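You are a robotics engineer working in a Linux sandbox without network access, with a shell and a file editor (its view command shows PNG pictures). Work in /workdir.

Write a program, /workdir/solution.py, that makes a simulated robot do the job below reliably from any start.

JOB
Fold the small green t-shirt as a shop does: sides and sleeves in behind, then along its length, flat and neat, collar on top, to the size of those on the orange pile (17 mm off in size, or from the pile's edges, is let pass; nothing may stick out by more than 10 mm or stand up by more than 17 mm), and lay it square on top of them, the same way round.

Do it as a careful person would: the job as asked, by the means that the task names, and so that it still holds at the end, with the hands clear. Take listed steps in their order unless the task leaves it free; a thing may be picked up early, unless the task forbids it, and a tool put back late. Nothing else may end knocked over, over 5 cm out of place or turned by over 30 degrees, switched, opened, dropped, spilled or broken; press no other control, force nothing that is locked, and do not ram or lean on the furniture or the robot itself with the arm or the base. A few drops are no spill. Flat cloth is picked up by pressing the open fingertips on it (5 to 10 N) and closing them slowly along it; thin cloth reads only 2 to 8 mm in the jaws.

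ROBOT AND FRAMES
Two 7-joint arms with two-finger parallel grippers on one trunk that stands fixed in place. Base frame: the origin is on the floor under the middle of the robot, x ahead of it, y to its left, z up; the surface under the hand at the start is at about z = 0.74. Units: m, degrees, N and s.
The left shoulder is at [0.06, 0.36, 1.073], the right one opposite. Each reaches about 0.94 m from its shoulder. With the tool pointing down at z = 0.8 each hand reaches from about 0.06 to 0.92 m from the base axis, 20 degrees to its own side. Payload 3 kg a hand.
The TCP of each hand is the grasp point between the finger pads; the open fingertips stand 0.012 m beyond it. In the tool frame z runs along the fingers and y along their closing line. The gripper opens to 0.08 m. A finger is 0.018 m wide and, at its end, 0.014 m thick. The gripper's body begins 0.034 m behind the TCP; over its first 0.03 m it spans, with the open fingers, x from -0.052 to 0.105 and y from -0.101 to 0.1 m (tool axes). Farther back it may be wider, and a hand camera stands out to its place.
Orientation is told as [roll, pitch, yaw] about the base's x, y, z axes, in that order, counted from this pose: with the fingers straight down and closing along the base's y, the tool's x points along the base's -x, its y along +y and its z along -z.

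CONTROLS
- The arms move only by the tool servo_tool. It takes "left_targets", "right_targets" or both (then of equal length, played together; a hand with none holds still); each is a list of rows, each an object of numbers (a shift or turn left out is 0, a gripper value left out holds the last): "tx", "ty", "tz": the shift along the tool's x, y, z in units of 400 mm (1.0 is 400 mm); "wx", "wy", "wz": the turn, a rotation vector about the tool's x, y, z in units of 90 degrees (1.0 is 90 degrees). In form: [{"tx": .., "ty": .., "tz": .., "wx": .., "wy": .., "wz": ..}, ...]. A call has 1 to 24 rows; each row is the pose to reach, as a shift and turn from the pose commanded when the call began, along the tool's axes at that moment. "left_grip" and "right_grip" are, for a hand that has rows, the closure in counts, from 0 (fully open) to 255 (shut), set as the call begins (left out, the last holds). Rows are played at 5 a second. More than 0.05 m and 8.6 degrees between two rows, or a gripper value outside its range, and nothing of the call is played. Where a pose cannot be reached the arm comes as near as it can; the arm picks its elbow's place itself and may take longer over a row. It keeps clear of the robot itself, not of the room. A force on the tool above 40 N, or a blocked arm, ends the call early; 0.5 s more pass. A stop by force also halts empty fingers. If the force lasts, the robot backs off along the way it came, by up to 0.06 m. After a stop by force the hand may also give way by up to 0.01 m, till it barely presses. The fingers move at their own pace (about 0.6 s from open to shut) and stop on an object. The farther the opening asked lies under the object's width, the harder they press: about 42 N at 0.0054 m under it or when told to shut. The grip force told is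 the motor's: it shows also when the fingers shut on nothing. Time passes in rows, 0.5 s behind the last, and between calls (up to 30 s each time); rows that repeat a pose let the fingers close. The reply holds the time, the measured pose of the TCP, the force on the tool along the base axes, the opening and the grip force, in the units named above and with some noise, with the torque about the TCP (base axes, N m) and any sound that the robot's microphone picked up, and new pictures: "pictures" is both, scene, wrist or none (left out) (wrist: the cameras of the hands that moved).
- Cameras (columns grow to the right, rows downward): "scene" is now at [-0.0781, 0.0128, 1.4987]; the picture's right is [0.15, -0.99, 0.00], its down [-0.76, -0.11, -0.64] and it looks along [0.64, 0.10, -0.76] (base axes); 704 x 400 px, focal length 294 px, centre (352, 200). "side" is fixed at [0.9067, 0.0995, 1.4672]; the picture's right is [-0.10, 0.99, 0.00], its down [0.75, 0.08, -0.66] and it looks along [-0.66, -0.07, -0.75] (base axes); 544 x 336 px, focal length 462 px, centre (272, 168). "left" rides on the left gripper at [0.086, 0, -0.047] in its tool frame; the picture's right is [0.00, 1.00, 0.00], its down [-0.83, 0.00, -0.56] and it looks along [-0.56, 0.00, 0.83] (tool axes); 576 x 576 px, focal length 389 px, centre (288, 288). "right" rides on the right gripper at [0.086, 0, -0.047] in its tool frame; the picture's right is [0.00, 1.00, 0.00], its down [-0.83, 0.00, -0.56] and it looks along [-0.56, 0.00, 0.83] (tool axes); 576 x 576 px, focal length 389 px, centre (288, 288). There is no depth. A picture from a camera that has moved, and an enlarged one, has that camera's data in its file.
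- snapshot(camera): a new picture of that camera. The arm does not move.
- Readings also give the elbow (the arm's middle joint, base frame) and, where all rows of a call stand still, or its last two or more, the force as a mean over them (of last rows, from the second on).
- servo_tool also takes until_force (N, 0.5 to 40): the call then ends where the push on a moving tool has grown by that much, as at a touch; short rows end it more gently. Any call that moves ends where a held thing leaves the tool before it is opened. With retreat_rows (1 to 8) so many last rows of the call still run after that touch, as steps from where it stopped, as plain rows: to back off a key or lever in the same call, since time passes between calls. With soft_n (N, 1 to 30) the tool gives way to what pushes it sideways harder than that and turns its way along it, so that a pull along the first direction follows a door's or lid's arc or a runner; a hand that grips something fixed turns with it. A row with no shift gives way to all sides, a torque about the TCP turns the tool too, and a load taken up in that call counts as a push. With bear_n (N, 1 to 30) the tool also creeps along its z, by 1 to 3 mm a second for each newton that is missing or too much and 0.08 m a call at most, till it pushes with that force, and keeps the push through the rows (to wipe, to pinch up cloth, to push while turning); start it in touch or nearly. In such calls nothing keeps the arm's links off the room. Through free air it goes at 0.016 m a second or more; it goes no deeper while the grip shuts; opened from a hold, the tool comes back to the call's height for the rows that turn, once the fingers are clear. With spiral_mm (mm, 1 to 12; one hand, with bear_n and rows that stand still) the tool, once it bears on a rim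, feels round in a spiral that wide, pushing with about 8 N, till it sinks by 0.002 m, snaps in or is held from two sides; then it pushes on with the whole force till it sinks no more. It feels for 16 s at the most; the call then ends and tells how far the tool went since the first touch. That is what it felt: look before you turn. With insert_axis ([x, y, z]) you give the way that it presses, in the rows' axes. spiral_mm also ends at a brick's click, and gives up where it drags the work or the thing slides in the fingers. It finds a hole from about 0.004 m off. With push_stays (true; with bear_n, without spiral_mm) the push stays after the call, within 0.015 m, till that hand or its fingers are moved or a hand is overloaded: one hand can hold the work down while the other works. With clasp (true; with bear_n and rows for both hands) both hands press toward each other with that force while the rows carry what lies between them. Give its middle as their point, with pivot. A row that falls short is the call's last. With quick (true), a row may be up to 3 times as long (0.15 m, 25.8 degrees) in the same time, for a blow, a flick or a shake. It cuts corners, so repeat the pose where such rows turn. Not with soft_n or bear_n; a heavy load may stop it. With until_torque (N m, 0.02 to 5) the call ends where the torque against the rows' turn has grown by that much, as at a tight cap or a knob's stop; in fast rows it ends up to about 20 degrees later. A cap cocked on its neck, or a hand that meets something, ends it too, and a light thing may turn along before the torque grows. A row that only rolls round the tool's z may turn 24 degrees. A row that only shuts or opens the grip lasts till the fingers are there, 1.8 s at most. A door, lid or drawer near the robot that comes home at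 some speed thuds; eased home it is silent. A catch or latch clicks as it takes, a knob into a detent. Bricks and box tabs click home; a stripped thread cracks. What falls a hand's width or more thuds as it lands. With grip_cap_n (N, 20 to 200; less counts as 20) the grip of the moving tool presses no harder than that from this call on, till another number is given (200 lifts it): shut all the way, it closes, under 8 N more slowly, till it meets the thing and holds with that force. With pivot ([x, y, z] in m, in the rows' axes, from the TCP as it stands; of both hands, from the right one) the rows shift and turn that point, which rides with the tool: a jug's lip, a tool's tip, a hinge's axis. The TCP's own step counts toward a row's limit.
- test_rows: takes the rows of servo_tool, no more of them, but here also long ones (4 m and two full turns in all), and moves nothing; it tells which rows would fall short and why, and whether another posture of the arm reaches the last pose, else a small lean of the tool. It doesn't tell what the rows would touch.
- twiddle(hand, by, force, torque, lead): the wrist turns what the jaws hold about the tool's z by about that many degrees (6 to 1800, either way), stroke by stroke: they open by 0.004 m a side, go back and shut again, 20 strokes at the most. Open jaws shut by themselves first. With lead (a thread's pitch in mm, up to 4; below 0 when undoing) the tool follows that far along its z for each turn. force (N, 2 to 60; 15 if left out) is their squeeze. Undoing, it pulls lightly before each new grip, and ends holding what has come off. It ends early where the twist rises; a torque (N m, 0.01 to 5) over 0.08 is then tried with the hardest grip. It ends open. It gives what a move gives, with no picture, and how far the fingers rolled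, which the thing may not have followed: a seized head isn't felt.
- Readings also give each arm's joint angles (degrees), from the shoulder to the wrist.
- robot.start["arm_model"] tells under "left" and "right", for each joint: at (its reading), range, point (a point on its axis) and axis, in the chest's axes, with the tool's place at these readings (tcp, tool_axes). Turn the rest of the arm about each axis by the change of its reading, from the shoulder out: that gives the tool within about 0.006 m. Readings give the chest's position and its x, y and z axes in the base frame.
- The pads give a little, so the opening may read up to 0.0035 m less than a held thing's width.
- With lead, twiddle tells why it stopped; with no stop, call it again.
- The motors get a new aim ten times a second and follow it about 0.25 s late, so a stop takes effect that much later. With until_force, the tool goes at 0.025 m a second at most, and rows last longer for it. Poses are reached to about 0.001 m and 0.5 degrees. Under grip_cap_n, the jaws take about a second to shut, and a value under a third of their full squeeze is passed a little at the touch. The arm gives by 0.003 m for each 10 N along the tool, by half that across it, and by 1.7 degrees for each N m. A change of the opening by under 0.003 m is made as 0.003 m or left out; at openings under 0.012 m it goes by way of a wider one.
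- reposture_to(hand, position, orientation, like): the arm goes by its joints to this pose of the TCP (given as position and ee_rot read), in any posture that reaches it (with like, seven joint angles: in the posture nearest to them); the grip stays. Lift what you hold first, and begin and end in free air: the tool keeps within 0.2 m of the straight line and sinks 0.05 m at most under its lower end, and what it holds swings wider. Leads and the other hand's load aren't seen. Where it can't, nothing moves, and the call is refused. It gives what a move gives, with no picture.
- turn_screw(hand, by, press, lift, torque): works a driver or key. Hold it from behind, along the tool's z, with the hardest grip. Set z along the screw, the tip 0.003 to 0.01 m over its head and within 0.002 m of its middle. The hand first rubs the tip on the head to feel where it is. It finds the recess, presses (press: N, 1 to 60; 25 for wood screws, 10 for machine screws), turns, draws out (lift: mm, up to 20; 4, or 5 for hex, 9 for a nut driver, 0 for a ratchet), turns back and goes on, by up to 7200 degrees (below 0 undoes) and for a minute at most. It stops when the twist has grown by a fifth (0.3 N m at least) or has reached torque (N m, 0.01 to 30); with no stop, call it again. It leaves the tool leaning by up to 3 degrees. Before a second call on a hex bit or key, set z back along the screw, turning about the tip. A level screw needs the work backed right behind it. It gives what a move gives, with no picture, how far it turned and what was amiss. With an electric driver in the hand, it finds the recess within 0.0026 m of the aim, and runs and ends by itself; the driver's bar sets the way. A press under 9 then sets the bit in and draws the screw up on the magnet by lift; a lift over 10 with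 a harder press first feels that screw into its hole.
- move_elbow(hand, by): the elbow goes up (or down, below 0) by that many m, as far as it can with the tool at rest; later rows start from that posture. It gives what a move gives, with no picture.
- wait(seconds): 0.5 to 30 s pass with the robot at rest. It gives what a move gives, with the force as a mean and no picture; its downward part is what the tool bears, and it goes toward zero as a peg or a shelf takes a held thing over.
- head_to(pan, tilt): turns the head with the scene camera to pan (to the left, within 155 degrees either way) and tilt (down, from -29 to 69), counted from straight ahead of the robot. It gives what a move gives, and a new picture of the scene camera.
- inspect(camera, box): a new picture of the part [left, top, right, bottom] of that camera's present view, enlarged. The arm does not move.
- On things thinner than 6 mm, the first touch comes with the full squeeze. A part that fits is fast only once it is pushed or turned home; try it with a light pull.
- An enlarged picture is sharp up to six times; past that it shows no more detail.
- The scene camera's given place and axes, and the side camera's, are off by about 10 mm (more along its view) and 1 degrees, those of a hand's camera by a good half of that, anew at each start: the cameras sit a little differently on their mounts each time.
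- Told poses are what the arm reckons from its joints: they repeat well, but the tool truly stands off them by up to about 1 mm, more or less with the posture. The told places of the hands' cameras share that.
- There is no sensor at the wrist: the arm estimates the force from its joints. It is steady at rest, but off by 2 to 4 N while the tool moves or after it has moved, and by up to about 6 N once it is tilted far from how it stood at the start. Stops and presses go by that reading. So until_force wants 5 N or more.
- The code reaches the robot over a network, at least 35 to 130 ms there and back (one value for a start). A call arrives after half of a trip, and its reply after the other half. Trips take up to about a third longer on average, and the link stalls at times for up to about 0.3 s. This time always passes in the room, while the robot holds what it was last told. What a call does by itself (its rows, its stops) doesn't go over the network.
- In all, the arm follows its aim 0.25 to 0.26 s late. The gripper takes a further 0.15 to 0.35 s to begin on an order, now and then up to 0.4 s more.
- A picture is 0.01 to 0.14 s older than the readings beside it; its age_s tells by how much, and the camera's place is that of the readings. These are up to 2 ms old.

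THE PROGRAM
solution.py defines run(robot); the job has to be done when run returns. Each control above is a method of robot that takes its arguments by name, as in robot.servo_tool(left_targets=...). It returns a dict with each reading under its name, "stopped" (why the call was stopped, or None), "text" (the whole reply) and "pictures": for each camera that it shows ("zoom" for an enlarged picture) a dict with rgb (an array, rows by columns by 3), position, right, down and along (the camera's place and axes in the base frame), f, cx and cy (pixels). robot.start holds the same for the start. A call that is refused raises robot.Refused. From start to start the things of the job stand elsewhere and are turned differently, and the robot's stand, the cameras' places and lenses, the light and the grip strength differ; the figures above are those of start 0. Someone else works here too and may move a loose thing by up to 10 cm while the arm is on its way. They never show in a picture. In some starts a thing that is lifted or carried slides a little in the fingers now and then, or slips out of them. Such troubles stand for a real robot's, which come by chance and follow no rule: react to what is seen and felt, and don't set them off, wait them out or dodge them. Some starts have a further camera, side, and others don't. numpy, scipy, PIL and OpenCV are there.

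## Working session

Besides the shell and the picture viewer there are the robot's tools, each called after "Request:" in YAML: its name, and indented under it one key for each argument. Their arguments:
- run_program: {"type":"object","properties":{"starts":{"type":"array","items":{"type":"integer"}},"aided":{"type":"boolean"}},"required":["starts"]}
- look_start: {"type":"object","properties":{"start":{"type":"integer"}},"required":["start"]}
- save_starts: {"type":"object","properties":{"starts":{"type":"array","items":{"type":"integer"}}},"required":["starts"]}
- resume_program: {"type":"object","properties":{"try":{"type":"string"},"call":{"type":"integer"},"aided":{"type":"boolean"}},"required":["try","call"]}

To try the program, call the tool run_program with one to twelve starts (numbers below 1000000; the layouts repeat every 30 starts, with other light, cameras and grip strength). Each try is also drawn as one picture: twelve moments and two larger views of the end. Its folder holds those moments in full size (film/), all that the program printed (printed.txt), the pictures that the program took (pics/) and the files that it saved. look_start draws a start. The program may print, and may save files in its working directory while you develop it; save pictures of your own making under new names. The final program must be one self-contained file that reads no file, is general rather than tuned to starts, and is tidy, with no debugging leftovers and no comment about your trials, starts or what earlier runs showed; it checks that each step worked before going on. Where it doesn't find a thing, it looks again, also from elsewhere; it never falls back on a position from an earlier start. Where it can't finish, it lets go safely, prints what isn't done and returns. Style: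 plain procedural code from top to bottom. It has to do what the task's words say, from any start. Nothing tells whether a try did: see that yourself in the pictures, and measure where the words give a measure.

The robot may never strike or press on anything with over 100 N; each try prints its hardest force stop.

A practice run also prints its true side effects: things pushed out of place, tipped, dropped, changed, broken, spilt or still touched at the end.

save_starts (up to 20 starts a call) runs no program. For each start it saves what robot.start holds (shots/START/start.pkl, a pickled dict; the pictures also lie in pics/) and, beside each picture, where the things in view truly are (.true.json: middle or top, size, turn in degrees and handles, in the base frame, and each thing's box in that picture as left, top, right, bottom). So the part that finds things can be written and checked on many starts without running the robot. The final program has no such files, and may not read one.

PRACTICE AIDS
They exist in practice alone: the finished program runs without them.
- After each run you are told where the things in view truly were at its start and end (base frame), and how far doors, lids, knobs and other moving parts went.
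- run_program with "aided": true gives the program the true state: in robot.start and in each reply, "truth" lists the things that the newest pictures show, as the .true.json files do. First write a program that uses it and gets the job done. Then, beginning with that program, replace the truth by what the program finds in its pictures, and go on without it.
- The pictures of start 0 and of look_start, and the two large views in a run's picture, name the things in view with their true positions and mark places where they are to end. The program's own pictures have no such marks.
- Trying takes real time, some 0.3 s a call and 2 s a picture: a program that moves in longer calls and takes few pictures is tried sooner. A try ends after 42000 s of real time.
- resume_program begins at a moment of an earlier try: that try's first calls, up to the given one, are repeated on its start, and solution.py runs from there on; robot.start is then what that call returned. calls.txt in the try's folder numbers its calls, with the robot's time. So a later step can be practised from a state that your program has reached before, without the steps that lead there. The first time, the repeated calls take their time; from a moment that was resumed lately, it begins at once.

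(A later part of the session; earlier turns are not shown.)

View /tmp/so.png

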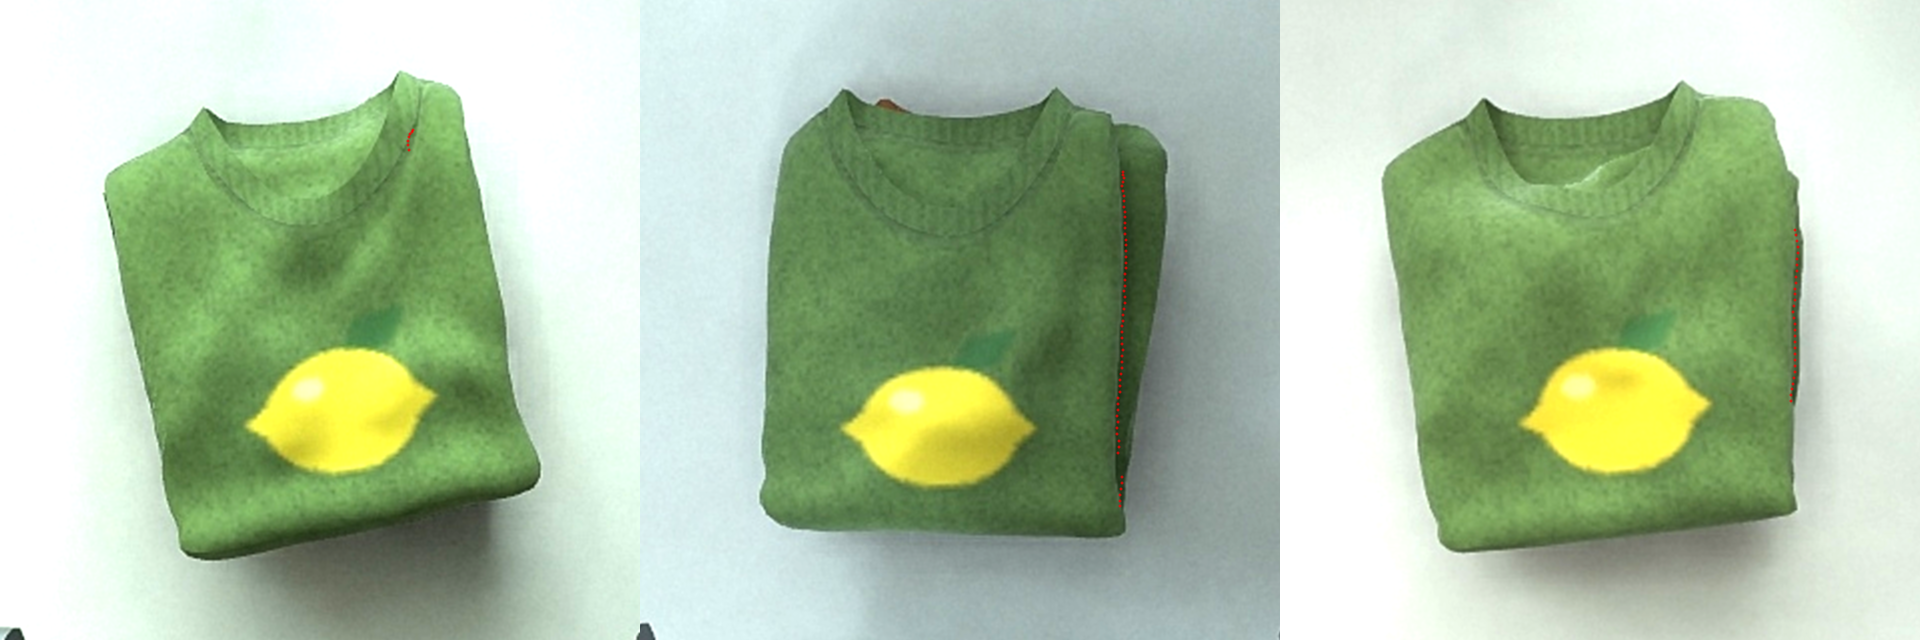

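```bash
cd /workdir && cat tools/at.sh; tools/at.sh 031_start494 236 262 | grep -v "T green\|T orange" | cut -c1-260; echo; tools/at.sh 031_start464 316 324 | grep -v "T green\|T orange" | cut -c1-260
```

```text
#!/bin/bash
# at.sh run_start from to
awk -v a=$2 -v b=$3 '/^\[[0-9]+\]/{n=substr($1,2)+0} n>=a&&n<=b' /workdir/runs/$1/log.txt | grep -vE "${4:-T green|T orange|XXX}" | sed -E 's/ w=[0-9]+//; s/<(spread_out|fold_and_lay|persist|run|experiment)//g; s/-0\.([],])/0\1/g; s/0\.([],])/0\1/g' | cut -c1-260
[236] t=458.2 all_in_reach<<genexpr><side_paths<carry_side<turn_over l:[0.6738,0.0494,1.173][0,34,180] F[-2,-3,1] w0.08 r:[0.4005,-0.5198,1.05][0,0,60] F[1,0,0] w0.0795 
    TXT left hand would fall short: row 3 (row 3: the arm would meet the other arm; short by 0.025 m and 0.0 degrees; another posture of the arm reaches the last pose)
    TXT right hand would fall short: row 3 (row 3: the arm would meet the other arm; short by 0.025 m and 0.0 degrees; another posture of the arm reaches the last pose)
[237] t=458.2 all_in_reach<<genexpr><side_paths<carry_side<turn_over l:[0.6738,0.0494,1.173][0,34,180] F[-2,-3,1] w0.08 r:[0.4005,-0.5198,1.05][0,0,60] F[1,0,0] w0.0795 
    TXT left hand would fall short: row 4, 5 (row 4: the arm would meet the other arm; short by 0.021 m and 0.0 degrees; another posture of the arm reaches the last pose)
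    TXT right hand would fall short: row 3, 4 (row 3: the arm would meet the other arm; short by 0.012 m and 0.0 degrees; another posture of the arm reaches the last pose)
[238] t=458.2 all_in_reach<<genexpr><side_paths<carry_side<turn_over l:[0.6738,0.0494,1.173][0,34,180] F[-2,-3,1] w0.08 r:[0.4005,-0.5198,1.05][0,0,60] F[1,0,0] w0.0795 
    TXT left hand would fall short: row 4, 5 (row 4: the arm would meet the other arm; short by 0.021 m and 0.0 degrees; another posture of the arm reaches the last pose)
    TXT right hand would fall short: row 3, 4 (row 3: the arm would meet the other arm; short by 0.012 m and 0.0 degrees; another posture of the arm reaches the last pose)
[239] t=462.7 travel<pinch<carry_side<turn_over l:[0.7503,-0.0707,0.9177][0,32,-179] F[0,-1,-2] w0.0399 r:[0.5246,-0.16,0.9022][-3,-17,9] F[1,-3,0] w0.0394 STOP stopped in row 8 (left hand): the arm was blocked (arm near the other arm); the commanded pose is n
    TXT left hand out of reach, approached as far as the arm can: row 7 (row 7: the arm would meet the other arm; short by 0.013 m and 0.0 degrees)
    TXT right hand out of reach, approached as far as the arm can: row 7 (row 7: the arm would meet the other arm; short by 0.024 m and 3.0 degrees)
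    TXT stops so far: 1
    TXT stopped in row 8 (left hand): the arm was blocked (arm near the other arm); the commanded pose is now the measured one
    q [17,50,24,76,-57,41,-111] [5,6,16,145,-31,16,41]
[240] t=465.7 park<travel<pinch<carry_side l:[0.7476,-0.0749,0.9228][0,32,-179] F[-2,-2,2] w0.0399 r:[0.3985,-0.5196,1.051][0,0,60] F[0,1,1] w0.0795 
    TXT stops so far: 1
    q [17,50,24,76,-57,41,-111] [-6,-31,-19,151,-11,59,-76]
[241] t=467.0 park<travel<pinch<carry_side<turn_over l:[0.7475,-0.0742,0.923][0,32,-179] F[-2,-2,2] w0.0399 r:[0.4001,-0.52,1.05][0,0,60] F[1,0,2] w0.0795 
    TXT stops so far: 1
    q [17,50,24,76,-57,40,-111] [-23,-29,-2,151,-1,58,-84]
[242] t=470.6 park<travel<pinch<carry_side l:[0.4005,0.5193,1.05][0,0,-60] F[0,-3,2] w0.08 r:[0.4,-0.5196,1.05][0,0,60] F[0,0,1] w0.0795 
    TXT stops so far: 1
    q [-34,-30,9,151,5,58,-90] [-23,-29,-2,151,-1,58,-84]
[243] t=471.8 park<travel<pinch<carry_side<turn_over l:[0.4004,0.5204,1.05][0,0,-60] F[0,-2,1] w0.08 r:[0.4,-0.5197,1.05][0,0,60] F[0,0,1] w0.0795 
    TXT stops so far: 1
    q [-26,-29,0,151,0,58,-86] [-23,-29,-2,151,-1,58,-84]
[244] t=476.8 travel<pinch<carry_side<turn_over l:[0.7176,-0.0253,0.8957][7,27,-164] F[-2,-2,0] w0.0399 r:[0.5276,-0.1479,0.8986][-3,-17,8] F[1,-1,1] w0.0394 STOP stopped in row 21 (left hand): the arm was blocked (arm near the other arm); the commanded pose i
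    TXT stops so far: 2
    TXT stopped in row 21 (left hand): the arm was blocked (arm near the other arm); the commanded pose is now the measured one
    q [18,42,15,91,-48,32,-100] [-20,10,42,142,-44,19,53]
# PRINT 244 Spreading the shirt: a move was stopped: stopped in row 21 (left hand): the arm was blocked (arm near the other arm); the commanded pose is now the measured one.
[245] t=477.6 stay<put_down_and_clear l:[0.718,-0.0238,0.8994][7,27,-164] F[-2,-2,1] w0.0399 r:[0.5265,-0.1462,0.9001][-3,-17,8] F[0,-1,1] w0.0394 
    TXT stops so far: 2
    q [18,42,15,91,-48,32,-100] [-20,10,42,142,-44,19,53]
[246] t=480.6 park<put_down_and_clear l:[0.718,-0.0239,0.8996][7,27,-164] F[-2,-2,1] w0.0399 r:[0.3993,-0.5202,1.05][0,0,60] F[1,0,0] w0.0795 
    TXT stops so far: 2
    q [18,42,15,91,-48,32,-100] [-20,-30,-5,151,-3,58,-83]
[247] t=481.5 park<put_down_and_clear l:[0.718,-0.0238,0.8995][7,27,-164] F[-2,-2,1] w0.0399 r:[0.3994,-0.5203,1.049][0,0,60] F[1,0,0] w0.0795 
    TXT stops so far: 2
    q [18,42,15,91,-48,32,-100] [-24,-29,-2,151,-1,58,-84]
[248] t=484.9 park<put_down_and_clear l:[0.3998,0.5197,1.05][0,0,-60] F[-1,-1,2] w0.08 r:[0.4001,-0.5201,1.05][0,0,60] F[0,0,0] w0.0795 
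    TXT stops so far: 2
    q [-25,-29,0,151,0,58,-85] [-23,-29,-2,151,-1,58,-84]
[249] t=485.7 park<put_down_and_clear l:[0.4007,0.5204,1.05][0,0,-60] F[-2,-2,2] w0.08 r:[0.3998,-0.5203,1.05][0,0,60] F[0,0,0] w0.0795 
    TXT stops so far: 2
    q [-25,-29,0,151,0,58,-85] [-23,-29,-2,151,-1,58,-84]
[250] t=489.0 travel<look_down<search<find_shirt l:[0.6716,0.0493,1.174][0,34,-180] F[-2,-1,2] w0.08 r:[0.3999,-0.5196,1.05][0,0,60] F[0,-1,0] w0.0795 
    TXT stops so far: 2
    q [8,8,22,104,-29,42,-133] [-23,-29,-2,151,-1,58,-84]
[251] t=489.0 photograph<look_down<search<find_shirt<find_shirt 
# 251 look None 0.957 0.9859 0.8276 True 0.1369 [0.1886,0.2231]
[252] t=489.0 all_in_reach<<genexpr><side_paths<carry_side<turn_over l:[0.6716,0.0493,1.174][0,34,-180] F[-2,-1,2] w0.08 r:[0.3999,-0.5196,1.05][0,0,60] F[0,-1,0] w0.0795 
    TXT left hand would fall short: row 3, 4, 5 (row 3: the arm would meet the other arm; short by 0.046 m and 0.0 degrees; another posture of the arm reaches the last pose)
    TXT right hand would fall short: row 3, 4 (row 3: the arm would meet the other arm; short by 0.035 m and 0.0 degrees; another posture of the arm reaches the last pose)
[253] t=489.0 all_in_reach<<genexpr><side_paths<carry_side<turn_over l:[0.6716,0.0493,1.174][0,34,-180] F[-2,-1,2] w0.08 r:[0.3999,-0.5196,1.05][0,0,60] F[0,-1,0] w0.0795 
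    TXT left hand would fall short: row 3, 4, 5 (row 3: the arm would meet the other arm; short by 0.046 m and 0.0 degrees; another posture of the arm reaches the last pose)
    TXT right hand would fall short: row 3, 4 (row 3: the arm would meet the other arm; short by 0.035 m and 0.0 degrees; another posture of the arm reaches the last pose)
[254] t=489.0 all_in_reach<<genexpr><side_paths<carry_side<turn_over l:[0.6716,0.0493,1.174][0,34,-180] F[-2,-1,2] w0.08 r:[0.3999,-0.5196,1.05][0,0,60] F[0,-1,0] w0.0795 
    TXT every row is in reach
[255] t=495.1 travel<pinch<carry_side<turn_over l:[0.7576,-0.096,0.8786][0,32,180] F[-1,-2,3] w0.0399 r:[0.5417,-0.1068,0.8824][-2,39,176] F[0,0,0] w0.0394 
    TXT right hand out of reach, approached as far as the arm can: row 9 (row 9: the arm would meet the other arm; short by 0.01 m and 3.0 degrees)
    TXT stops so far: 2
    q [11,64,40,66,-75,48,-108] [-26,22,52,136,-108,31,-59]
[256] t=496.6 park<travel<pinch<carry_side l:[0.7577,-0.0958,0.8788][0,32,180] F[-1,-2,3] w0.0399 r:[0.538,-0.1172,0.8864][-4,38,173] F[-1,1,1] w0.0795 
    TXT right hand out of reach, approached as far as the arm can: row 2 (row 2: the arm would meet the other arm; short by 0.047 m and 12.0 degrees)
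    TXT stops so far: 2
    q [11,64,40,66,-75,48,-108] [-27,20,53,137,-106,28,-58]
[257] t=500.6 park<travel<pinch<carry_side<turn_over l:[0.7579,-0.0962,0.8785][0,32,180] F[0,-2,3] w0.0399 r:[0.4003,-0.5199,1.05][0,0,60] F[0,-1,-1] w0.0795 
    TXT stops so far: 2
    q [11,64,40,66,-75,48,-108] [-24,-29,-1,151,0,58,-84]
[258] t=504.5 park<travel<pinch<carry_side l:[0.4006,0.52,1.051][0,0,-60] F[-1,-2,0] w0.08 r:[0.3999,-0.52,1.05][0,0,60] F[0,0,1] w0.0795 
    TXT stops so far: 2
    q [-60,-34,33,150,20,62,-102] [-24,-29,-1,151,-1,58,-84]
[259] t=506.2 park<travel<pinch<carry_side<turn_over l:[0.4001,0.5199,1.05][0,0,-60] F[-2,-2,1] w0.08 r:[0.3999,-0.5199,1.05][0,0,60] F[0,0,1] w0.0795 
    TXT stops so far: 2
    q [-25,-29,0,151,0,58,-85] [-24,-29,-1,151,-1,58,-84]
[260] t=512.8 travel<pinch<carry_side<turn_over l:[0.7557,-0.0999,0.8802][0,32,180] F[-3,0,1] w0.0399 r:[0.5394,-0.1071,0.8843][-2,39,176] F[-1,-1,0] w0.0394 
    TXT right hand out of reach, approached as far as the arm can: row 21 (row 21: the arm would meet the other arm; short by 0.012 m and 3.0 degrees)
    TXT stops so far: 2
    q [14,62,34,66,-69,46,-109] [-29,23,56,136,-108,32,-59]
# PRINT 260 Spreading the shirt: a hand fell short of its place.
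[261] t=513.5 stay<put_down_and_clear l:[0.7559,-0.0995,0.8803][0,32,180] F[-3,0,1] w0.0399 r:[0.5394,-0.1071,0.8843][-2,39,176] F[-1,-1,0] w0.0394 
    TXT stops so far: 2
    q [14,62,34,66,-69,46,-109] [-29,23,56,136,-108,32,-59]
[262] t=515.1 park<put_down_and_clear l:[0.7558,-0.0995,0.8804][0,32,180] F[-3,-1,1] w0.0399 r:[0.5373,-0.1145,0.8877][-4,38,174] F[-1,0,0] w0.0795 
    TXT right hand out of reach, approached as far as the arm can: row 2 (row 2: the arm would meet the other arm; short by 0.05 m and 13.0 degrees)
    TXT stops so far: 2
    q [14,62,34,66,-69,46,-109] [-30,22,56,137,-107,30,-58]

[316] t=608.9 all_in_reach<<genexpr><side_paths<carry_side<turn_over l:[0.673,0.0513,1.174][0,34,-180] F[0,1,0] w0.08 r:[0.4001,-0.5201,1.049][0,0,60] F[1,2,0] w0.08 
    TXT left hand would fall short: row 3 (row 3: the arm would meet the other arm; short by 0.013 m and 0.0 degrees; another posture of the arm reaches the last pose)
    TXT right hand would fall short: row 3 (row 3: the arm would meet the other arm; short by 0.013 m and 0.0 degrees; another posture of the arm reaches the last pose)
[317] t=608.9 all_in_reach<<genexpr><side_paths<carry_side<turn_over l:[0.673,0.0513,1.174][0,34,-180] F[0,1,0] w0.08 r:[0.4001,-0.5201,1.049][0,0,60] F[1,2,0] w0.08 
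    TXT every row is in reach
[318] t=615.1 travel<pinch<carry_side<turn_over l:[0.7554,-0.0896,0.8811][0,24,177] F[1,0,0] w0.04 r:[0.5334,-0.1103,0.8917][-2,-18,2] F[2,1,3] w0.04 
    TXT right hand out of reach, approached as far as the arm can: row 9 (row 9: the arm would meet the other arm; short by 0.036 m and 5.0 degrees)
    q [5,70,54,63,-76,57,-118] [-4,13,29,137,-47,20,65]
[319] t=618.0 park<travel<pinch<carry_side l:[0.7554,-0.0907,0.8804][0,24,177] F[0,0,-1] w0.04 r:[0.3993,-0.5194,1.05][0,0,60] F[1,0,4] w0.08 
    q [5,70,54,63,-76,57,-118] [-10,-30,-14,151,-8,59,-78]
[320] t=619.2 park<travel<pinch<carry_side<turn_over l:[0.7554,-0.0904,0.8803][0,24,177] F[0,0,-1] w0.04 r:[0.4,-0.52,1.05][0,0,60] F[0,-2,2] w0.08 
    q [5,70,54,63,-76,57,-118] [-24,-29,-2,151,-1,58,-84]
[321] t=623.6 park<travel<pinch<carry_side l:[0.3999,0.5196,1.049][0,0,-60] F[0,0,0] w0.08 r:[0.3999,-0.52,1.05][0,0,60] F[2,0,2] w0.08 
    q [-141,55,124,148,-44,76,-49] [-24,-29,-2,151,-1,58,-84]
[322] t=628.5 park<travel<pinch<carry_side<turn_over l:[0.4008,0.5196,1.05][0,0,-60] F[-1,-2,-1] w0.08 r:[0.3999,-0.52,1.05][0,0,60] F[3,1,2] w0.08 
    q [-23,-29,-2,151,-1,58,-84] [-24,-29,-2,151,-1,58,-84]
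[323] t=635.7 travel<pinch<carry_side<turn_over l:[0.7488,-0.0796,0.8836][1,23,180] F[1,0,-2] w0.04 r:[0.5375,-0.0972,0.8884][-1,-19,0] F[0,0,3] w0.04 
    TXT left hand out of reach, approached as far as the arm can: row 21 (row 21: the arm would meet the other arm; short by 0.012 m and 2.0 degrees)
    TXT right hand out of reach, approached as far as the arm can: row 21 (row 21: the arm would meet the other arm; short by 0.022 m and 3.0 degrees)
    q [7,63,44,68,-66,52,-116] [-13,18,40,135,-57,24,74]
# PRINT 323 Spreading the shirt: a hand fell short of its place.
[324] t=637.2 stay<put_down_and_clear l:[0.7486,-0.0795,0.8824][1,23,180] F[1,0,-2] w0.04 r:[0.5375,-0.0973,0.8884][-1,-19,0] F[0,0,3] w0.04 
    q [7,63,44,68,-66,52,-116] [-13,18,40,135,-57,24,74]
```

```bash
cd /workdir && python tools/looks.py /tmp/a.png '031_start464,031_start494,031_start524,031_start386' 10 200 '0,20'
```

```text
(no output)
```

View /tmp/a.png

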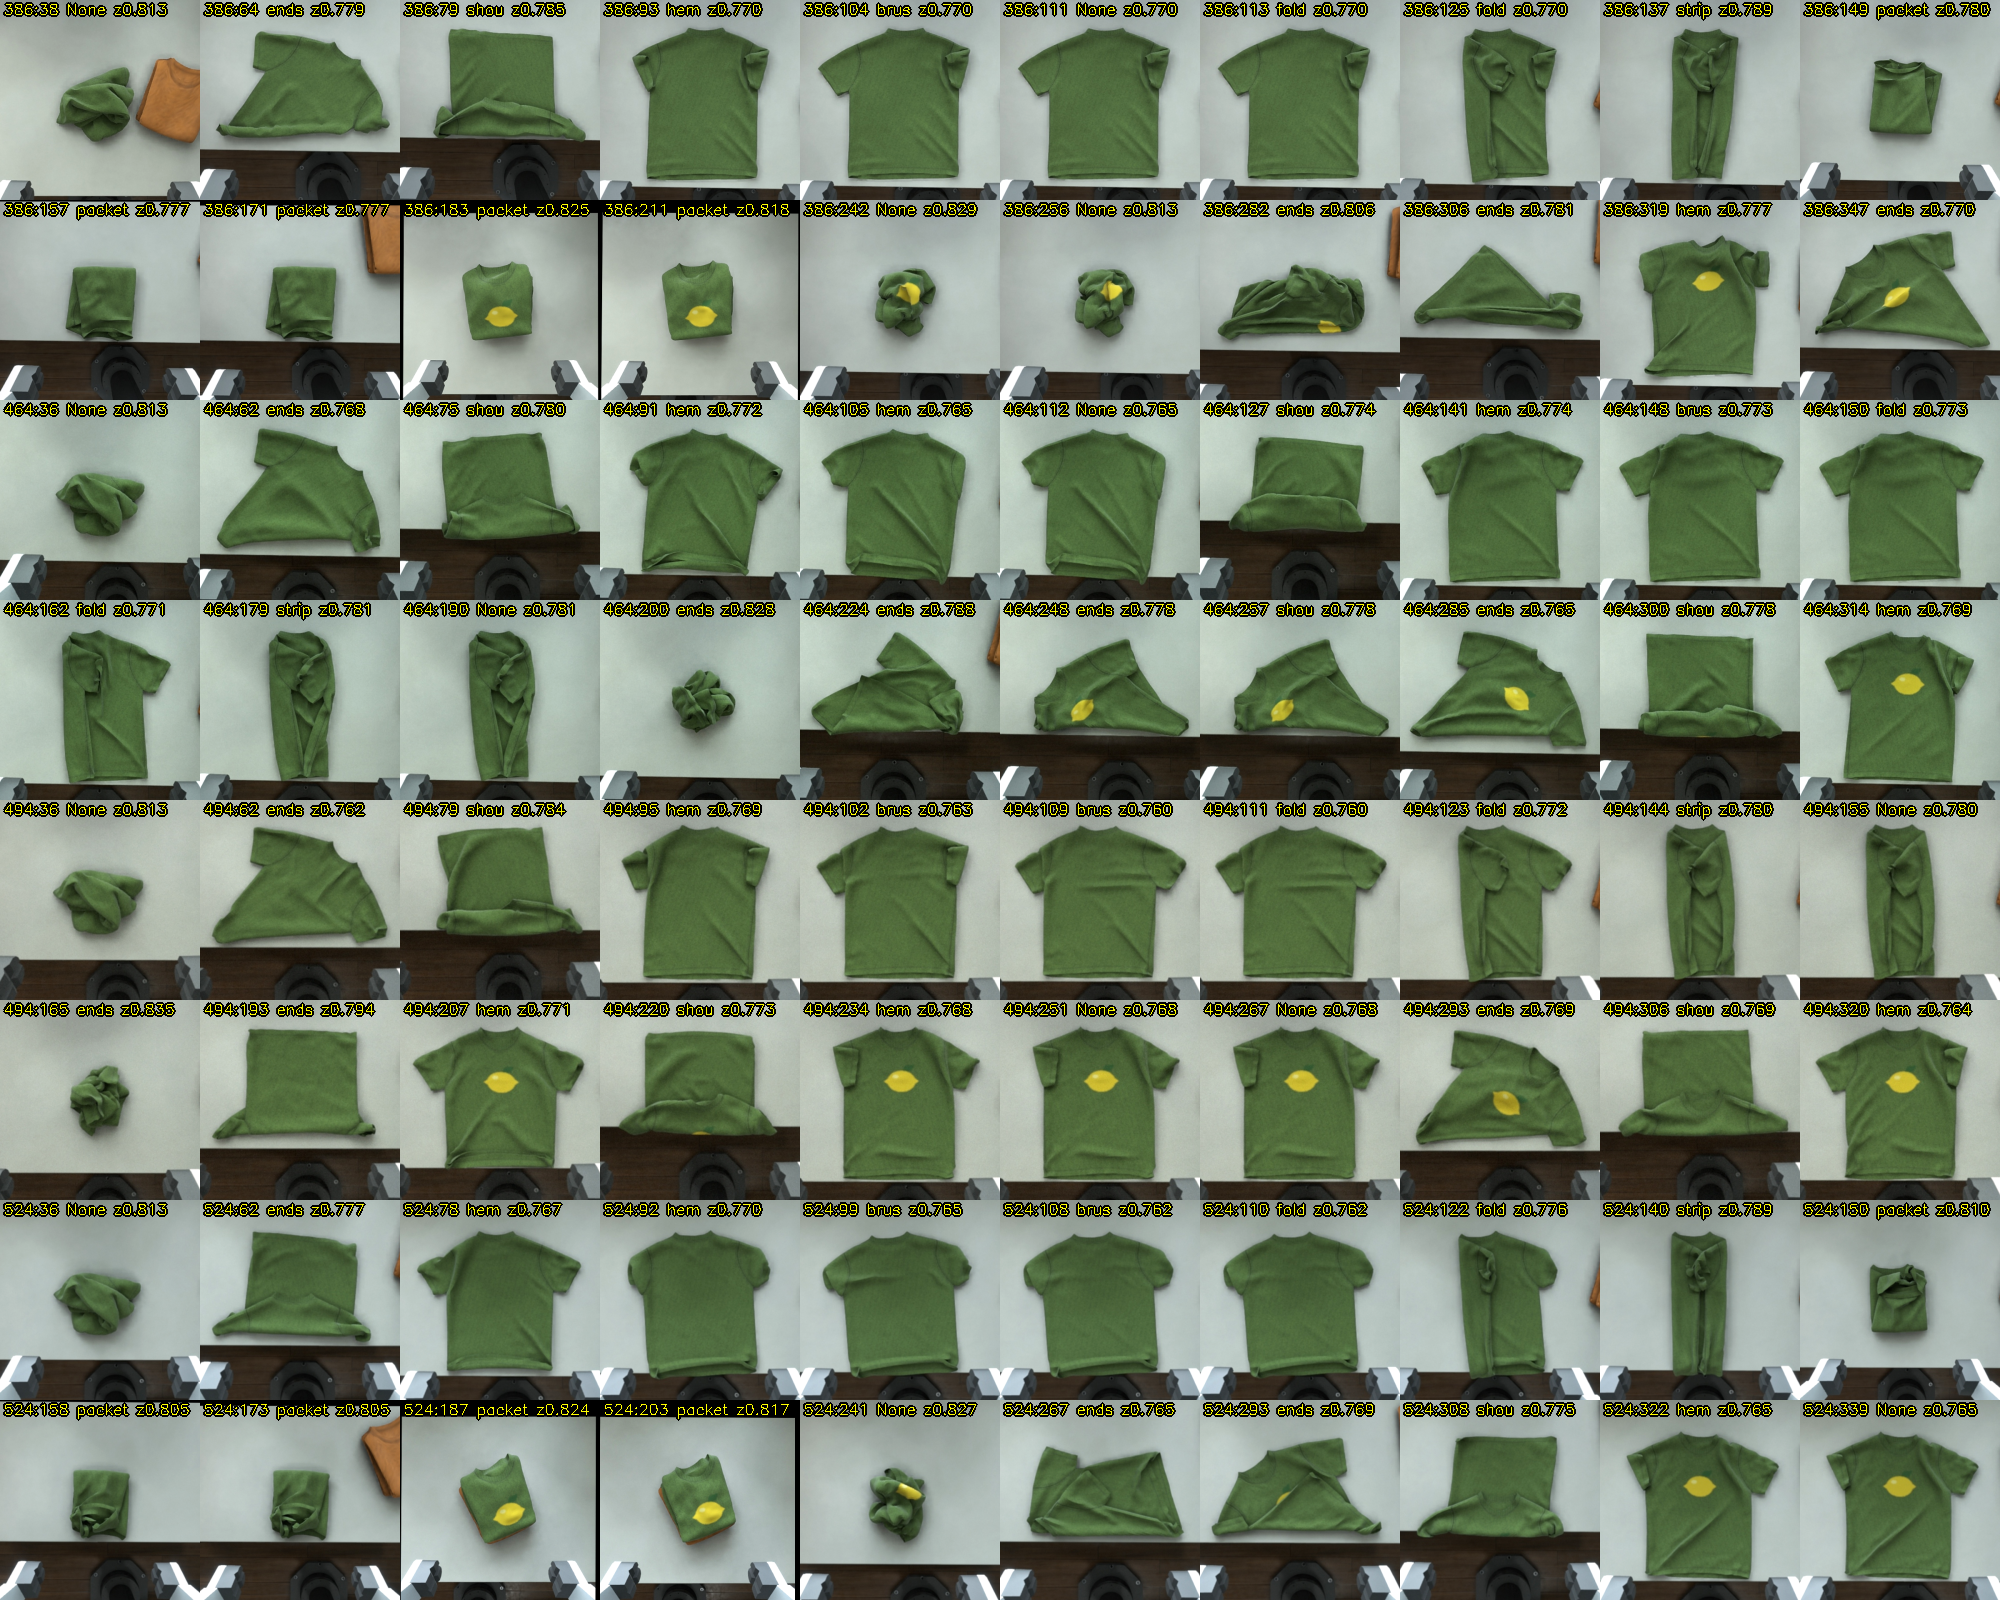

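```bash
cd /workdir && tools/at.sh 031_start494 123 144 "T green|T orange|^    q|stops so far" | cut -c1-230; echo; tools/at.sh 031_start464 162 179 "T green|T orange|^    q|stops so far" | cut -c1-230
```

```text
[123] t=221.6 photograph<look_down<search<find_shirt<find_shirt 
# 123 fold -1 0.2227 0.125 0.0928
# 123 fold -1 0.1385 0.411 0.075
[124] t=221.6 all_in_reach<<genexpr><side_paths<carry_side<fold_side l:[0.6726,0.0507,1.173][0,34,180] F[-1,-1,2] w0.08 r:[0.3985,-0.5199,1.05][0,0,60] F[-1,0,-1] w0.08 
    TXT left hand would fall short: row 2, 3, 4, 5, 6, 7, 8, 9, 10, 11, 12 (row 2: joint 7 at its end (1 is at the shoulder); short by 0.079 m and 68.0 degrees; another posture of the arm reaches the last pose)
    TXT right hand would fall short: row 8, 9, 10, 11, 12 (row 8: the arm would meet the other arm; short by 0.02 m and 1.0 degrees; another posture of the arm reaches the last pose)
[125] t=221.6 all_in_reach<<genexpr><side_paths<carry_side<fold_side l:[0.6726,0.0507,1.173][0,34,180] F[-1,-1,2] w0.08 r:[0.3985,-0.5199,1.05][0,0,60] F[-1,0,-1] w0.08 
    TXT left hand would fall short: row 2, 3, 4, 5, 6, 7, 8, 9, 10, 11, 12 (row 2: joint 7 at its end (1 is at the shoulder); short by 0.079 m and 68.0 degrees; another posture of the arm reaches the last pose)
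    TXT right hand would fall short: row 8, 9, 10, 11, 12 (row 8: the arm would meet the other arm; short by 0.01 m and 0.0 degrees; another posture of the arm reaches the last pose)
[126] t=221.6 all_in_reach<<genexpr><side_paths<carry_side<fold_side l:[0.6726,0.0507,1.173][0,34,180] F[-1,-1,2] w0.08 r:[0.3985,-0.5199,1.05][0,0,60] F[-1,0,-1] w0.08 
    TXT right hand would fall short: row 11, 12 (row 11: the arm would meet the other arm; short by 0.01 m and 1.0 degrees; another posture of the arm reaches the last pose)
[127] t=221.6 all_in_reach<<genexpr><side_paths<carry_side<fold_side l:[0.6726,0.0507,1.173][0,34,180] F[-1,-1,2] w0.08 r:[0.3985,-0.5199,1.05][0,0,60] F[-1,0,-1] w0.08 
    TXT right hand would fall short: row 12 (row 12: the arm would meet the other arm; short by 0.03 m and 4.0 degrees; another posture of the arm reaches the last pose)
[128] t=223.7 park<travel<pinch<carry_side l:[0.6724,0.0504,1.173][0,34,-180] F[-1,-1,2] w0.08 r:[0.4007,-0.52,1.05][0,0,60] F[-1,0,0] w0.08 
[129] t=224.7 park<travel<pinch<carry_side<fold_side l:[0.6726,0.05,1.173][0,34,180] F[-1,-2,2] w0.08 r:[0.4005,-0.5205,1.05][0,0,60] F[0,-1,0] w0.08 
[130] t=227.3 park<travel<pinch<carry_side l:[0.4007,0.5207,1.048][0,0,-60] F[-1,-1,2] w0.08 r:[0.4004,-0.52,1.05][0,0,60] F[0,1,-1] w0.08 
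[131] t=228.7 park<travel<pinch<carry_side<fold_side l:[0.4003,0.5197,1.05][0,0,-60] F[-1,-1,2] w0.08 r:[0.4003,-0.52,1.05][0,0,60] F[0,0,-1] w0.08 
[132] t=232.4 travel<pinch<carry_side<fold_side l:[0.5508,-0.1019,0.807][0,-20,2] F[-2,-1,1] w0.04 r:[0.8358,-0.1775,0.81][0,-16,-28] F[0,0,0] w0.0399 
[133] t=235.0 pinch<carry_side<fold_side l:[0.5479,-0.1026,0.7598][0,-20,1] F[-1,1,2] w0.04 r:[0.8368,-0.1794,0.7602][0,-16,-28] F[0,0,0] w0.0399 
[134] t=236.2 stay<pinch<carry_side<fold_side l:[0.5495,-0.1026,0.7569][0,-20,1] F[-1,0,4] w0.04 r:[0.8392,-0.1797,0.7563][0,-16,-28] F[0,0,5] w0.0398 
[135] t=237.9 stay<pinch<carry_side<fold_side l:[0.5499,-0.1028,0.7566][0,-20,1] F[-1,0,7] w0.0024 r:[0.8404,-0.1799,0.7565][0,-16,-28] F[-2,0,8] w0.0029 
# 135 pinch [0.0029,0.0024]
[136] t=242.0 carry<carry_side<fold_side l:[0.5466,-0.0257,0.78][0,-20,2] F[-2,0,1] w0.0024 r:[0.8106,0.0178,0.7975][12,-24,-31] F[0,-1,0] w0.0029 
    TXT left hand out of reach, approached as far as the arm can: row 13 (row 13: the arm would meet the other arm; short by 0.008 m and 0.0 degrees)
[137] t=243.1 stay<let_go<carry_side<fold_side l:[0.5466,-0.0259,0.78][0,-20,2] F[-2,0,1] w0.0204 r:[0.8105,0.0178,0.7973][12,-24,-31] F[0,0,1] w0.0199 
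[138] t=244.1 let_go<carry_side<fold_side l:[0.5452,0.0096,0.7803][0,-20,2] F[-1,-1,1] w0.0204 r:[0.8097,0.0464,0.7978][18,-28,-33] F[-1,-1,0] w0.0199 
    TXT right hand out of reach, approached as far as the arm can: row 2 (row 2: the arm would meet the other arm; short by 0.007 m and 1.0 degrees)
[139] t=245.4 park<let_go<carry_side<fold_side l:[0.5451,0.0088,0.7802][0,-20,2] F[-1,-1,0] w0.08 r:[0.8097,0.0465,0.7978][18,-28,-33] F[-1,-1,0] w0.0199 
    TXT left hand out of reach, approached as far as the arm can: row 1 (row 1: the arm would meet the other arm; short by 0.064 m and 0.0 degrees)
[140] t=250.4 park<let_go<carry_side<fold_side l:[0.4001,0.5193,1.05][0,0,-60] F[-1,-1,0] w0.08 r:[0.8098,0.0463,0.7977][18,-28,-33] F[0,0,1] w0.0199 
[141] t=254.2 park<let_go<carry_side<fold_side l:[0.4004,0.5196,1.05][0,0,-60] F[-1,-2,1] w0.08 r:[0.4021,-0.5203,1.051][0,0,60] F[0,0,1] w0.08 
[142] t=255.8 park<let_go<carry_side<fold_side l:[0.4003,0.5198,1.05][0,0,-60] F[-1,-2,1] w0.08 r:[0.3997,-0.5202,1.05][0,0,60] F[1,0,1] w0.08 
[143] t=258.3 travel<look_down<search<find_shirt l:[0.6701,0.0489,1.173][0,34,-180] F[-2,0,1] w0.08 r:[0.4008,-0.5199,1.05][0,0,60] F[0,-1,0] w0.08 
[144] t=258.3 photograph<look_down<search<find_shirt<find_shirt 
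# 144 strip [0.1751,0.1825,0.1899,0.1839,0.1725] 0.438 [-0.998,-0.0626]
# PRINT 144 This attempt is given up: the shirt is off the pile's width with its sides folded in by 19 mm.

[162] t=294.5 photograph<look_down<search<find_shirt<find_shirt 
# 162 fold -1 0.2157 0.1092 0.0874
# 162 fold -1 0.1438 0.4093 0.0562
[163] t=294.5 all_in_reach<<genexpr><side_paths<carry_side<fold_side l:[0.671,0.0493,1.173][0,34,-180] F[0,1,-1] w0.08 r:[0.3993,-0.5195,1.05][0,0,60] F[0,0,3] w0.0797 
    TXT left hand would fall short: row 2, 3, 4, 5, 6, 7, 8, 9, 10, 11, 12 (row 2: joint 7 at its end (1 is at the shoulder); short by 0.077 m and 68.0 degrees; another posture of the arm reaches the last pose)
    TXT right hand would fall short: row 9, 10, 11, 12 (row 9: the arm would meet the other arm; short by 0.038 m and 0.0 degrees; another posture of the arm reaches the last pose)
[164] t=294.5 all_in_reach<<genexpr><side_paths<carry_side<fold_side l:[0.671,0.0493,1.173][0,34,-180] F[0,1,-1] w0.08 r:[0.3993,-0.5195,1.05][0,0,60] F[0,0,3] w0.0797 
    TXT left hand would fall short: row 2, 3, 4, 5, 6, 7, 8, 9, 10, 11, 12 (row 2: joint 7 at its end (1 is at the shoulder); short by 0.077 m and 68.0 degrees; another posture of the arm reaches the last pose)
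    TXT right hand would fall short: row 9, 10, 11, 12 (row 9: the arm would meet the other arm; short by 0.03 m and 0.0 degrees; another posture of the arm reaches the last pose)
[165] t=294.5 all_in_reach<<genexpr><side_paths<carry_side<fold_side l:[0.671,0.0493,1.173][0,34,-180] F[0,1,-1] w0.08 r:[0.3993,-0.5195,1.05][0,0,60] F[0,0,3] w0.0797 
    TXT right hand would fall short: row 11, 12 (row 11: the arm would meet the other arm; short by 0.023 m and 3.0 degrees; another posture of the arm reaches the last pose)
[166] t=294.5 all_in_reach<<genexpr><side_paths<carry_side<fold_side l:[0.671,0.0493,1.173][0,34,-180] F[0,1,-1] w0.08 r:[0.3993,-0.5195,1.05][0,0,60] F[0,0,3] w0.0797 
    TXT right hand would fall short: row 11, 12 (row 11: the arm would meet the other arm; short by 0.028 m and 3.0 degrees; another posture of the arm reaches the last pose)
[167] t=299.6 travel<pinch<carry_side<fold_side l:[0.5574,-0.0902,0.8094][0,-20,2] F[0,-1,-1] w0.04 r:[0.8574,-0.1554,0.807][0,-20,2] F[1,1,2] w0.0397 
[168] t=302.1 pinch<carry_side<fold_side l:[0.5565,-0.0931,0.76][0,-20,2] F[-1,0,0] w0.04 r:[0.8591,-0.1548,0.7604][0,-20,2] F[2,-1,2] w0.0397 
[169] t=303.3 stay<pinch<carry_side<fold_side l:[0.5587,-0.0945,0.7561][0,-20,2] F[-2,0,5] w0.04 r:[0.8602,-0.155,0.7571][0,-20,2] F[2,0,5] w0.0397 
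[170] t=308.9 stay<pinch<carry_side<fold_side l:[0.56,-0.0941,0.756][0,-20,2] F[1,0,8] w0.0034 r:[0.8615,-0.1548,0.7567][0,-20,2] F[0,1,8] w0.0037 
# 170 pinch [0.0037,0.0034]
[171] t=312.5 carry<carry_side<fold_side l:[0.5516,0.028,0.7884][0,-20,2] F[0,0,-1] w0.0034 r:[0.8045,0.0338,0.7988][2,-25,1] F[1,0,1] w0.0037 
    TXT left hand out of reach, approached as far as the arm can: row 13 (row 13: the arm would meet the other arm; short by 0.013 m and 0.0 degrees)
[172] t=313.6 stay<let_go<carry_side<fold_side l:[0.5517,0.0283,0.7884][0,-20,2] F[0,0,-1] w0.0201 r:[0.8045,0.0338,0.7981][3,-25,1] F[2,1,2] w0.0198 
[173] t=315.2 let_go<carry_side<fold_side l:[0.5507,0.0352,0.7883][0,-20,2] F[0,0,0] w0.0201 r:[0.8035,0.0515,0.7984][5,-28,1] F[0,1,2] w0.0198 
    TXT left hand out of reach, approached as far as the arm can: row 1 (row 1: the arm would meet the other arm; short by 0.01 m and 0.0 degrees)
[174] t=318.8 park<let_go<carry_side<fold_side l:[0.4,0.5208,1.049][0,0,-60] F[-1,1,1] w0.08 r:[0.8035,0.0513,0.7983][5,-28,1] F[0,1,1] w0.0198 
[175] t=320.0 park<let_go<carry_side<fold_side l:[0.4002,0.5203,1.05][0,0,-60] F[0,1,1] w0.08 r:[0.8037,0.0511,0.7984][5,-28,1] F[1,0,0] w0.0198 
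[176] t=324.0 park<let_go<carry_side<fold_side l:[0.4001,0.5201,1.05][0,0,-60] F[-1,0,0] w0.08 r:[0.3988,-0.5186,1.05][0,0,60] F[0,1,2] w0.08 
[177] t=325.6 park<let_go<carry_side<fold_side l:[0.4,0.5201,1.05][0,0,-60] F[0,0,-1] w0.08 r:[0.4003,-0.5203,1.049][0,0,60] F[1,-2,2] w0.08 
[178] t=328.3 travel<look_down<search<find_shirt l:[0.6713,0.049,1.173][0,34,180] F[0,1,-1] w0.08 r:[0.4001,-0.5198,1.05][0,0,60] F[1,1,1] w0.08 
[179] t=328.3 photograph<look_down<search<find_shirt<find_shirt 
# 179 strip [0.1799,0.1889,0.1777,0.1568,0.1461] 0.4365 [-0.9997,-0.0236]
# PRINT 179 This attempt is given up: the shirt is off the pile's width with its sides folded in by 20 mm.
```

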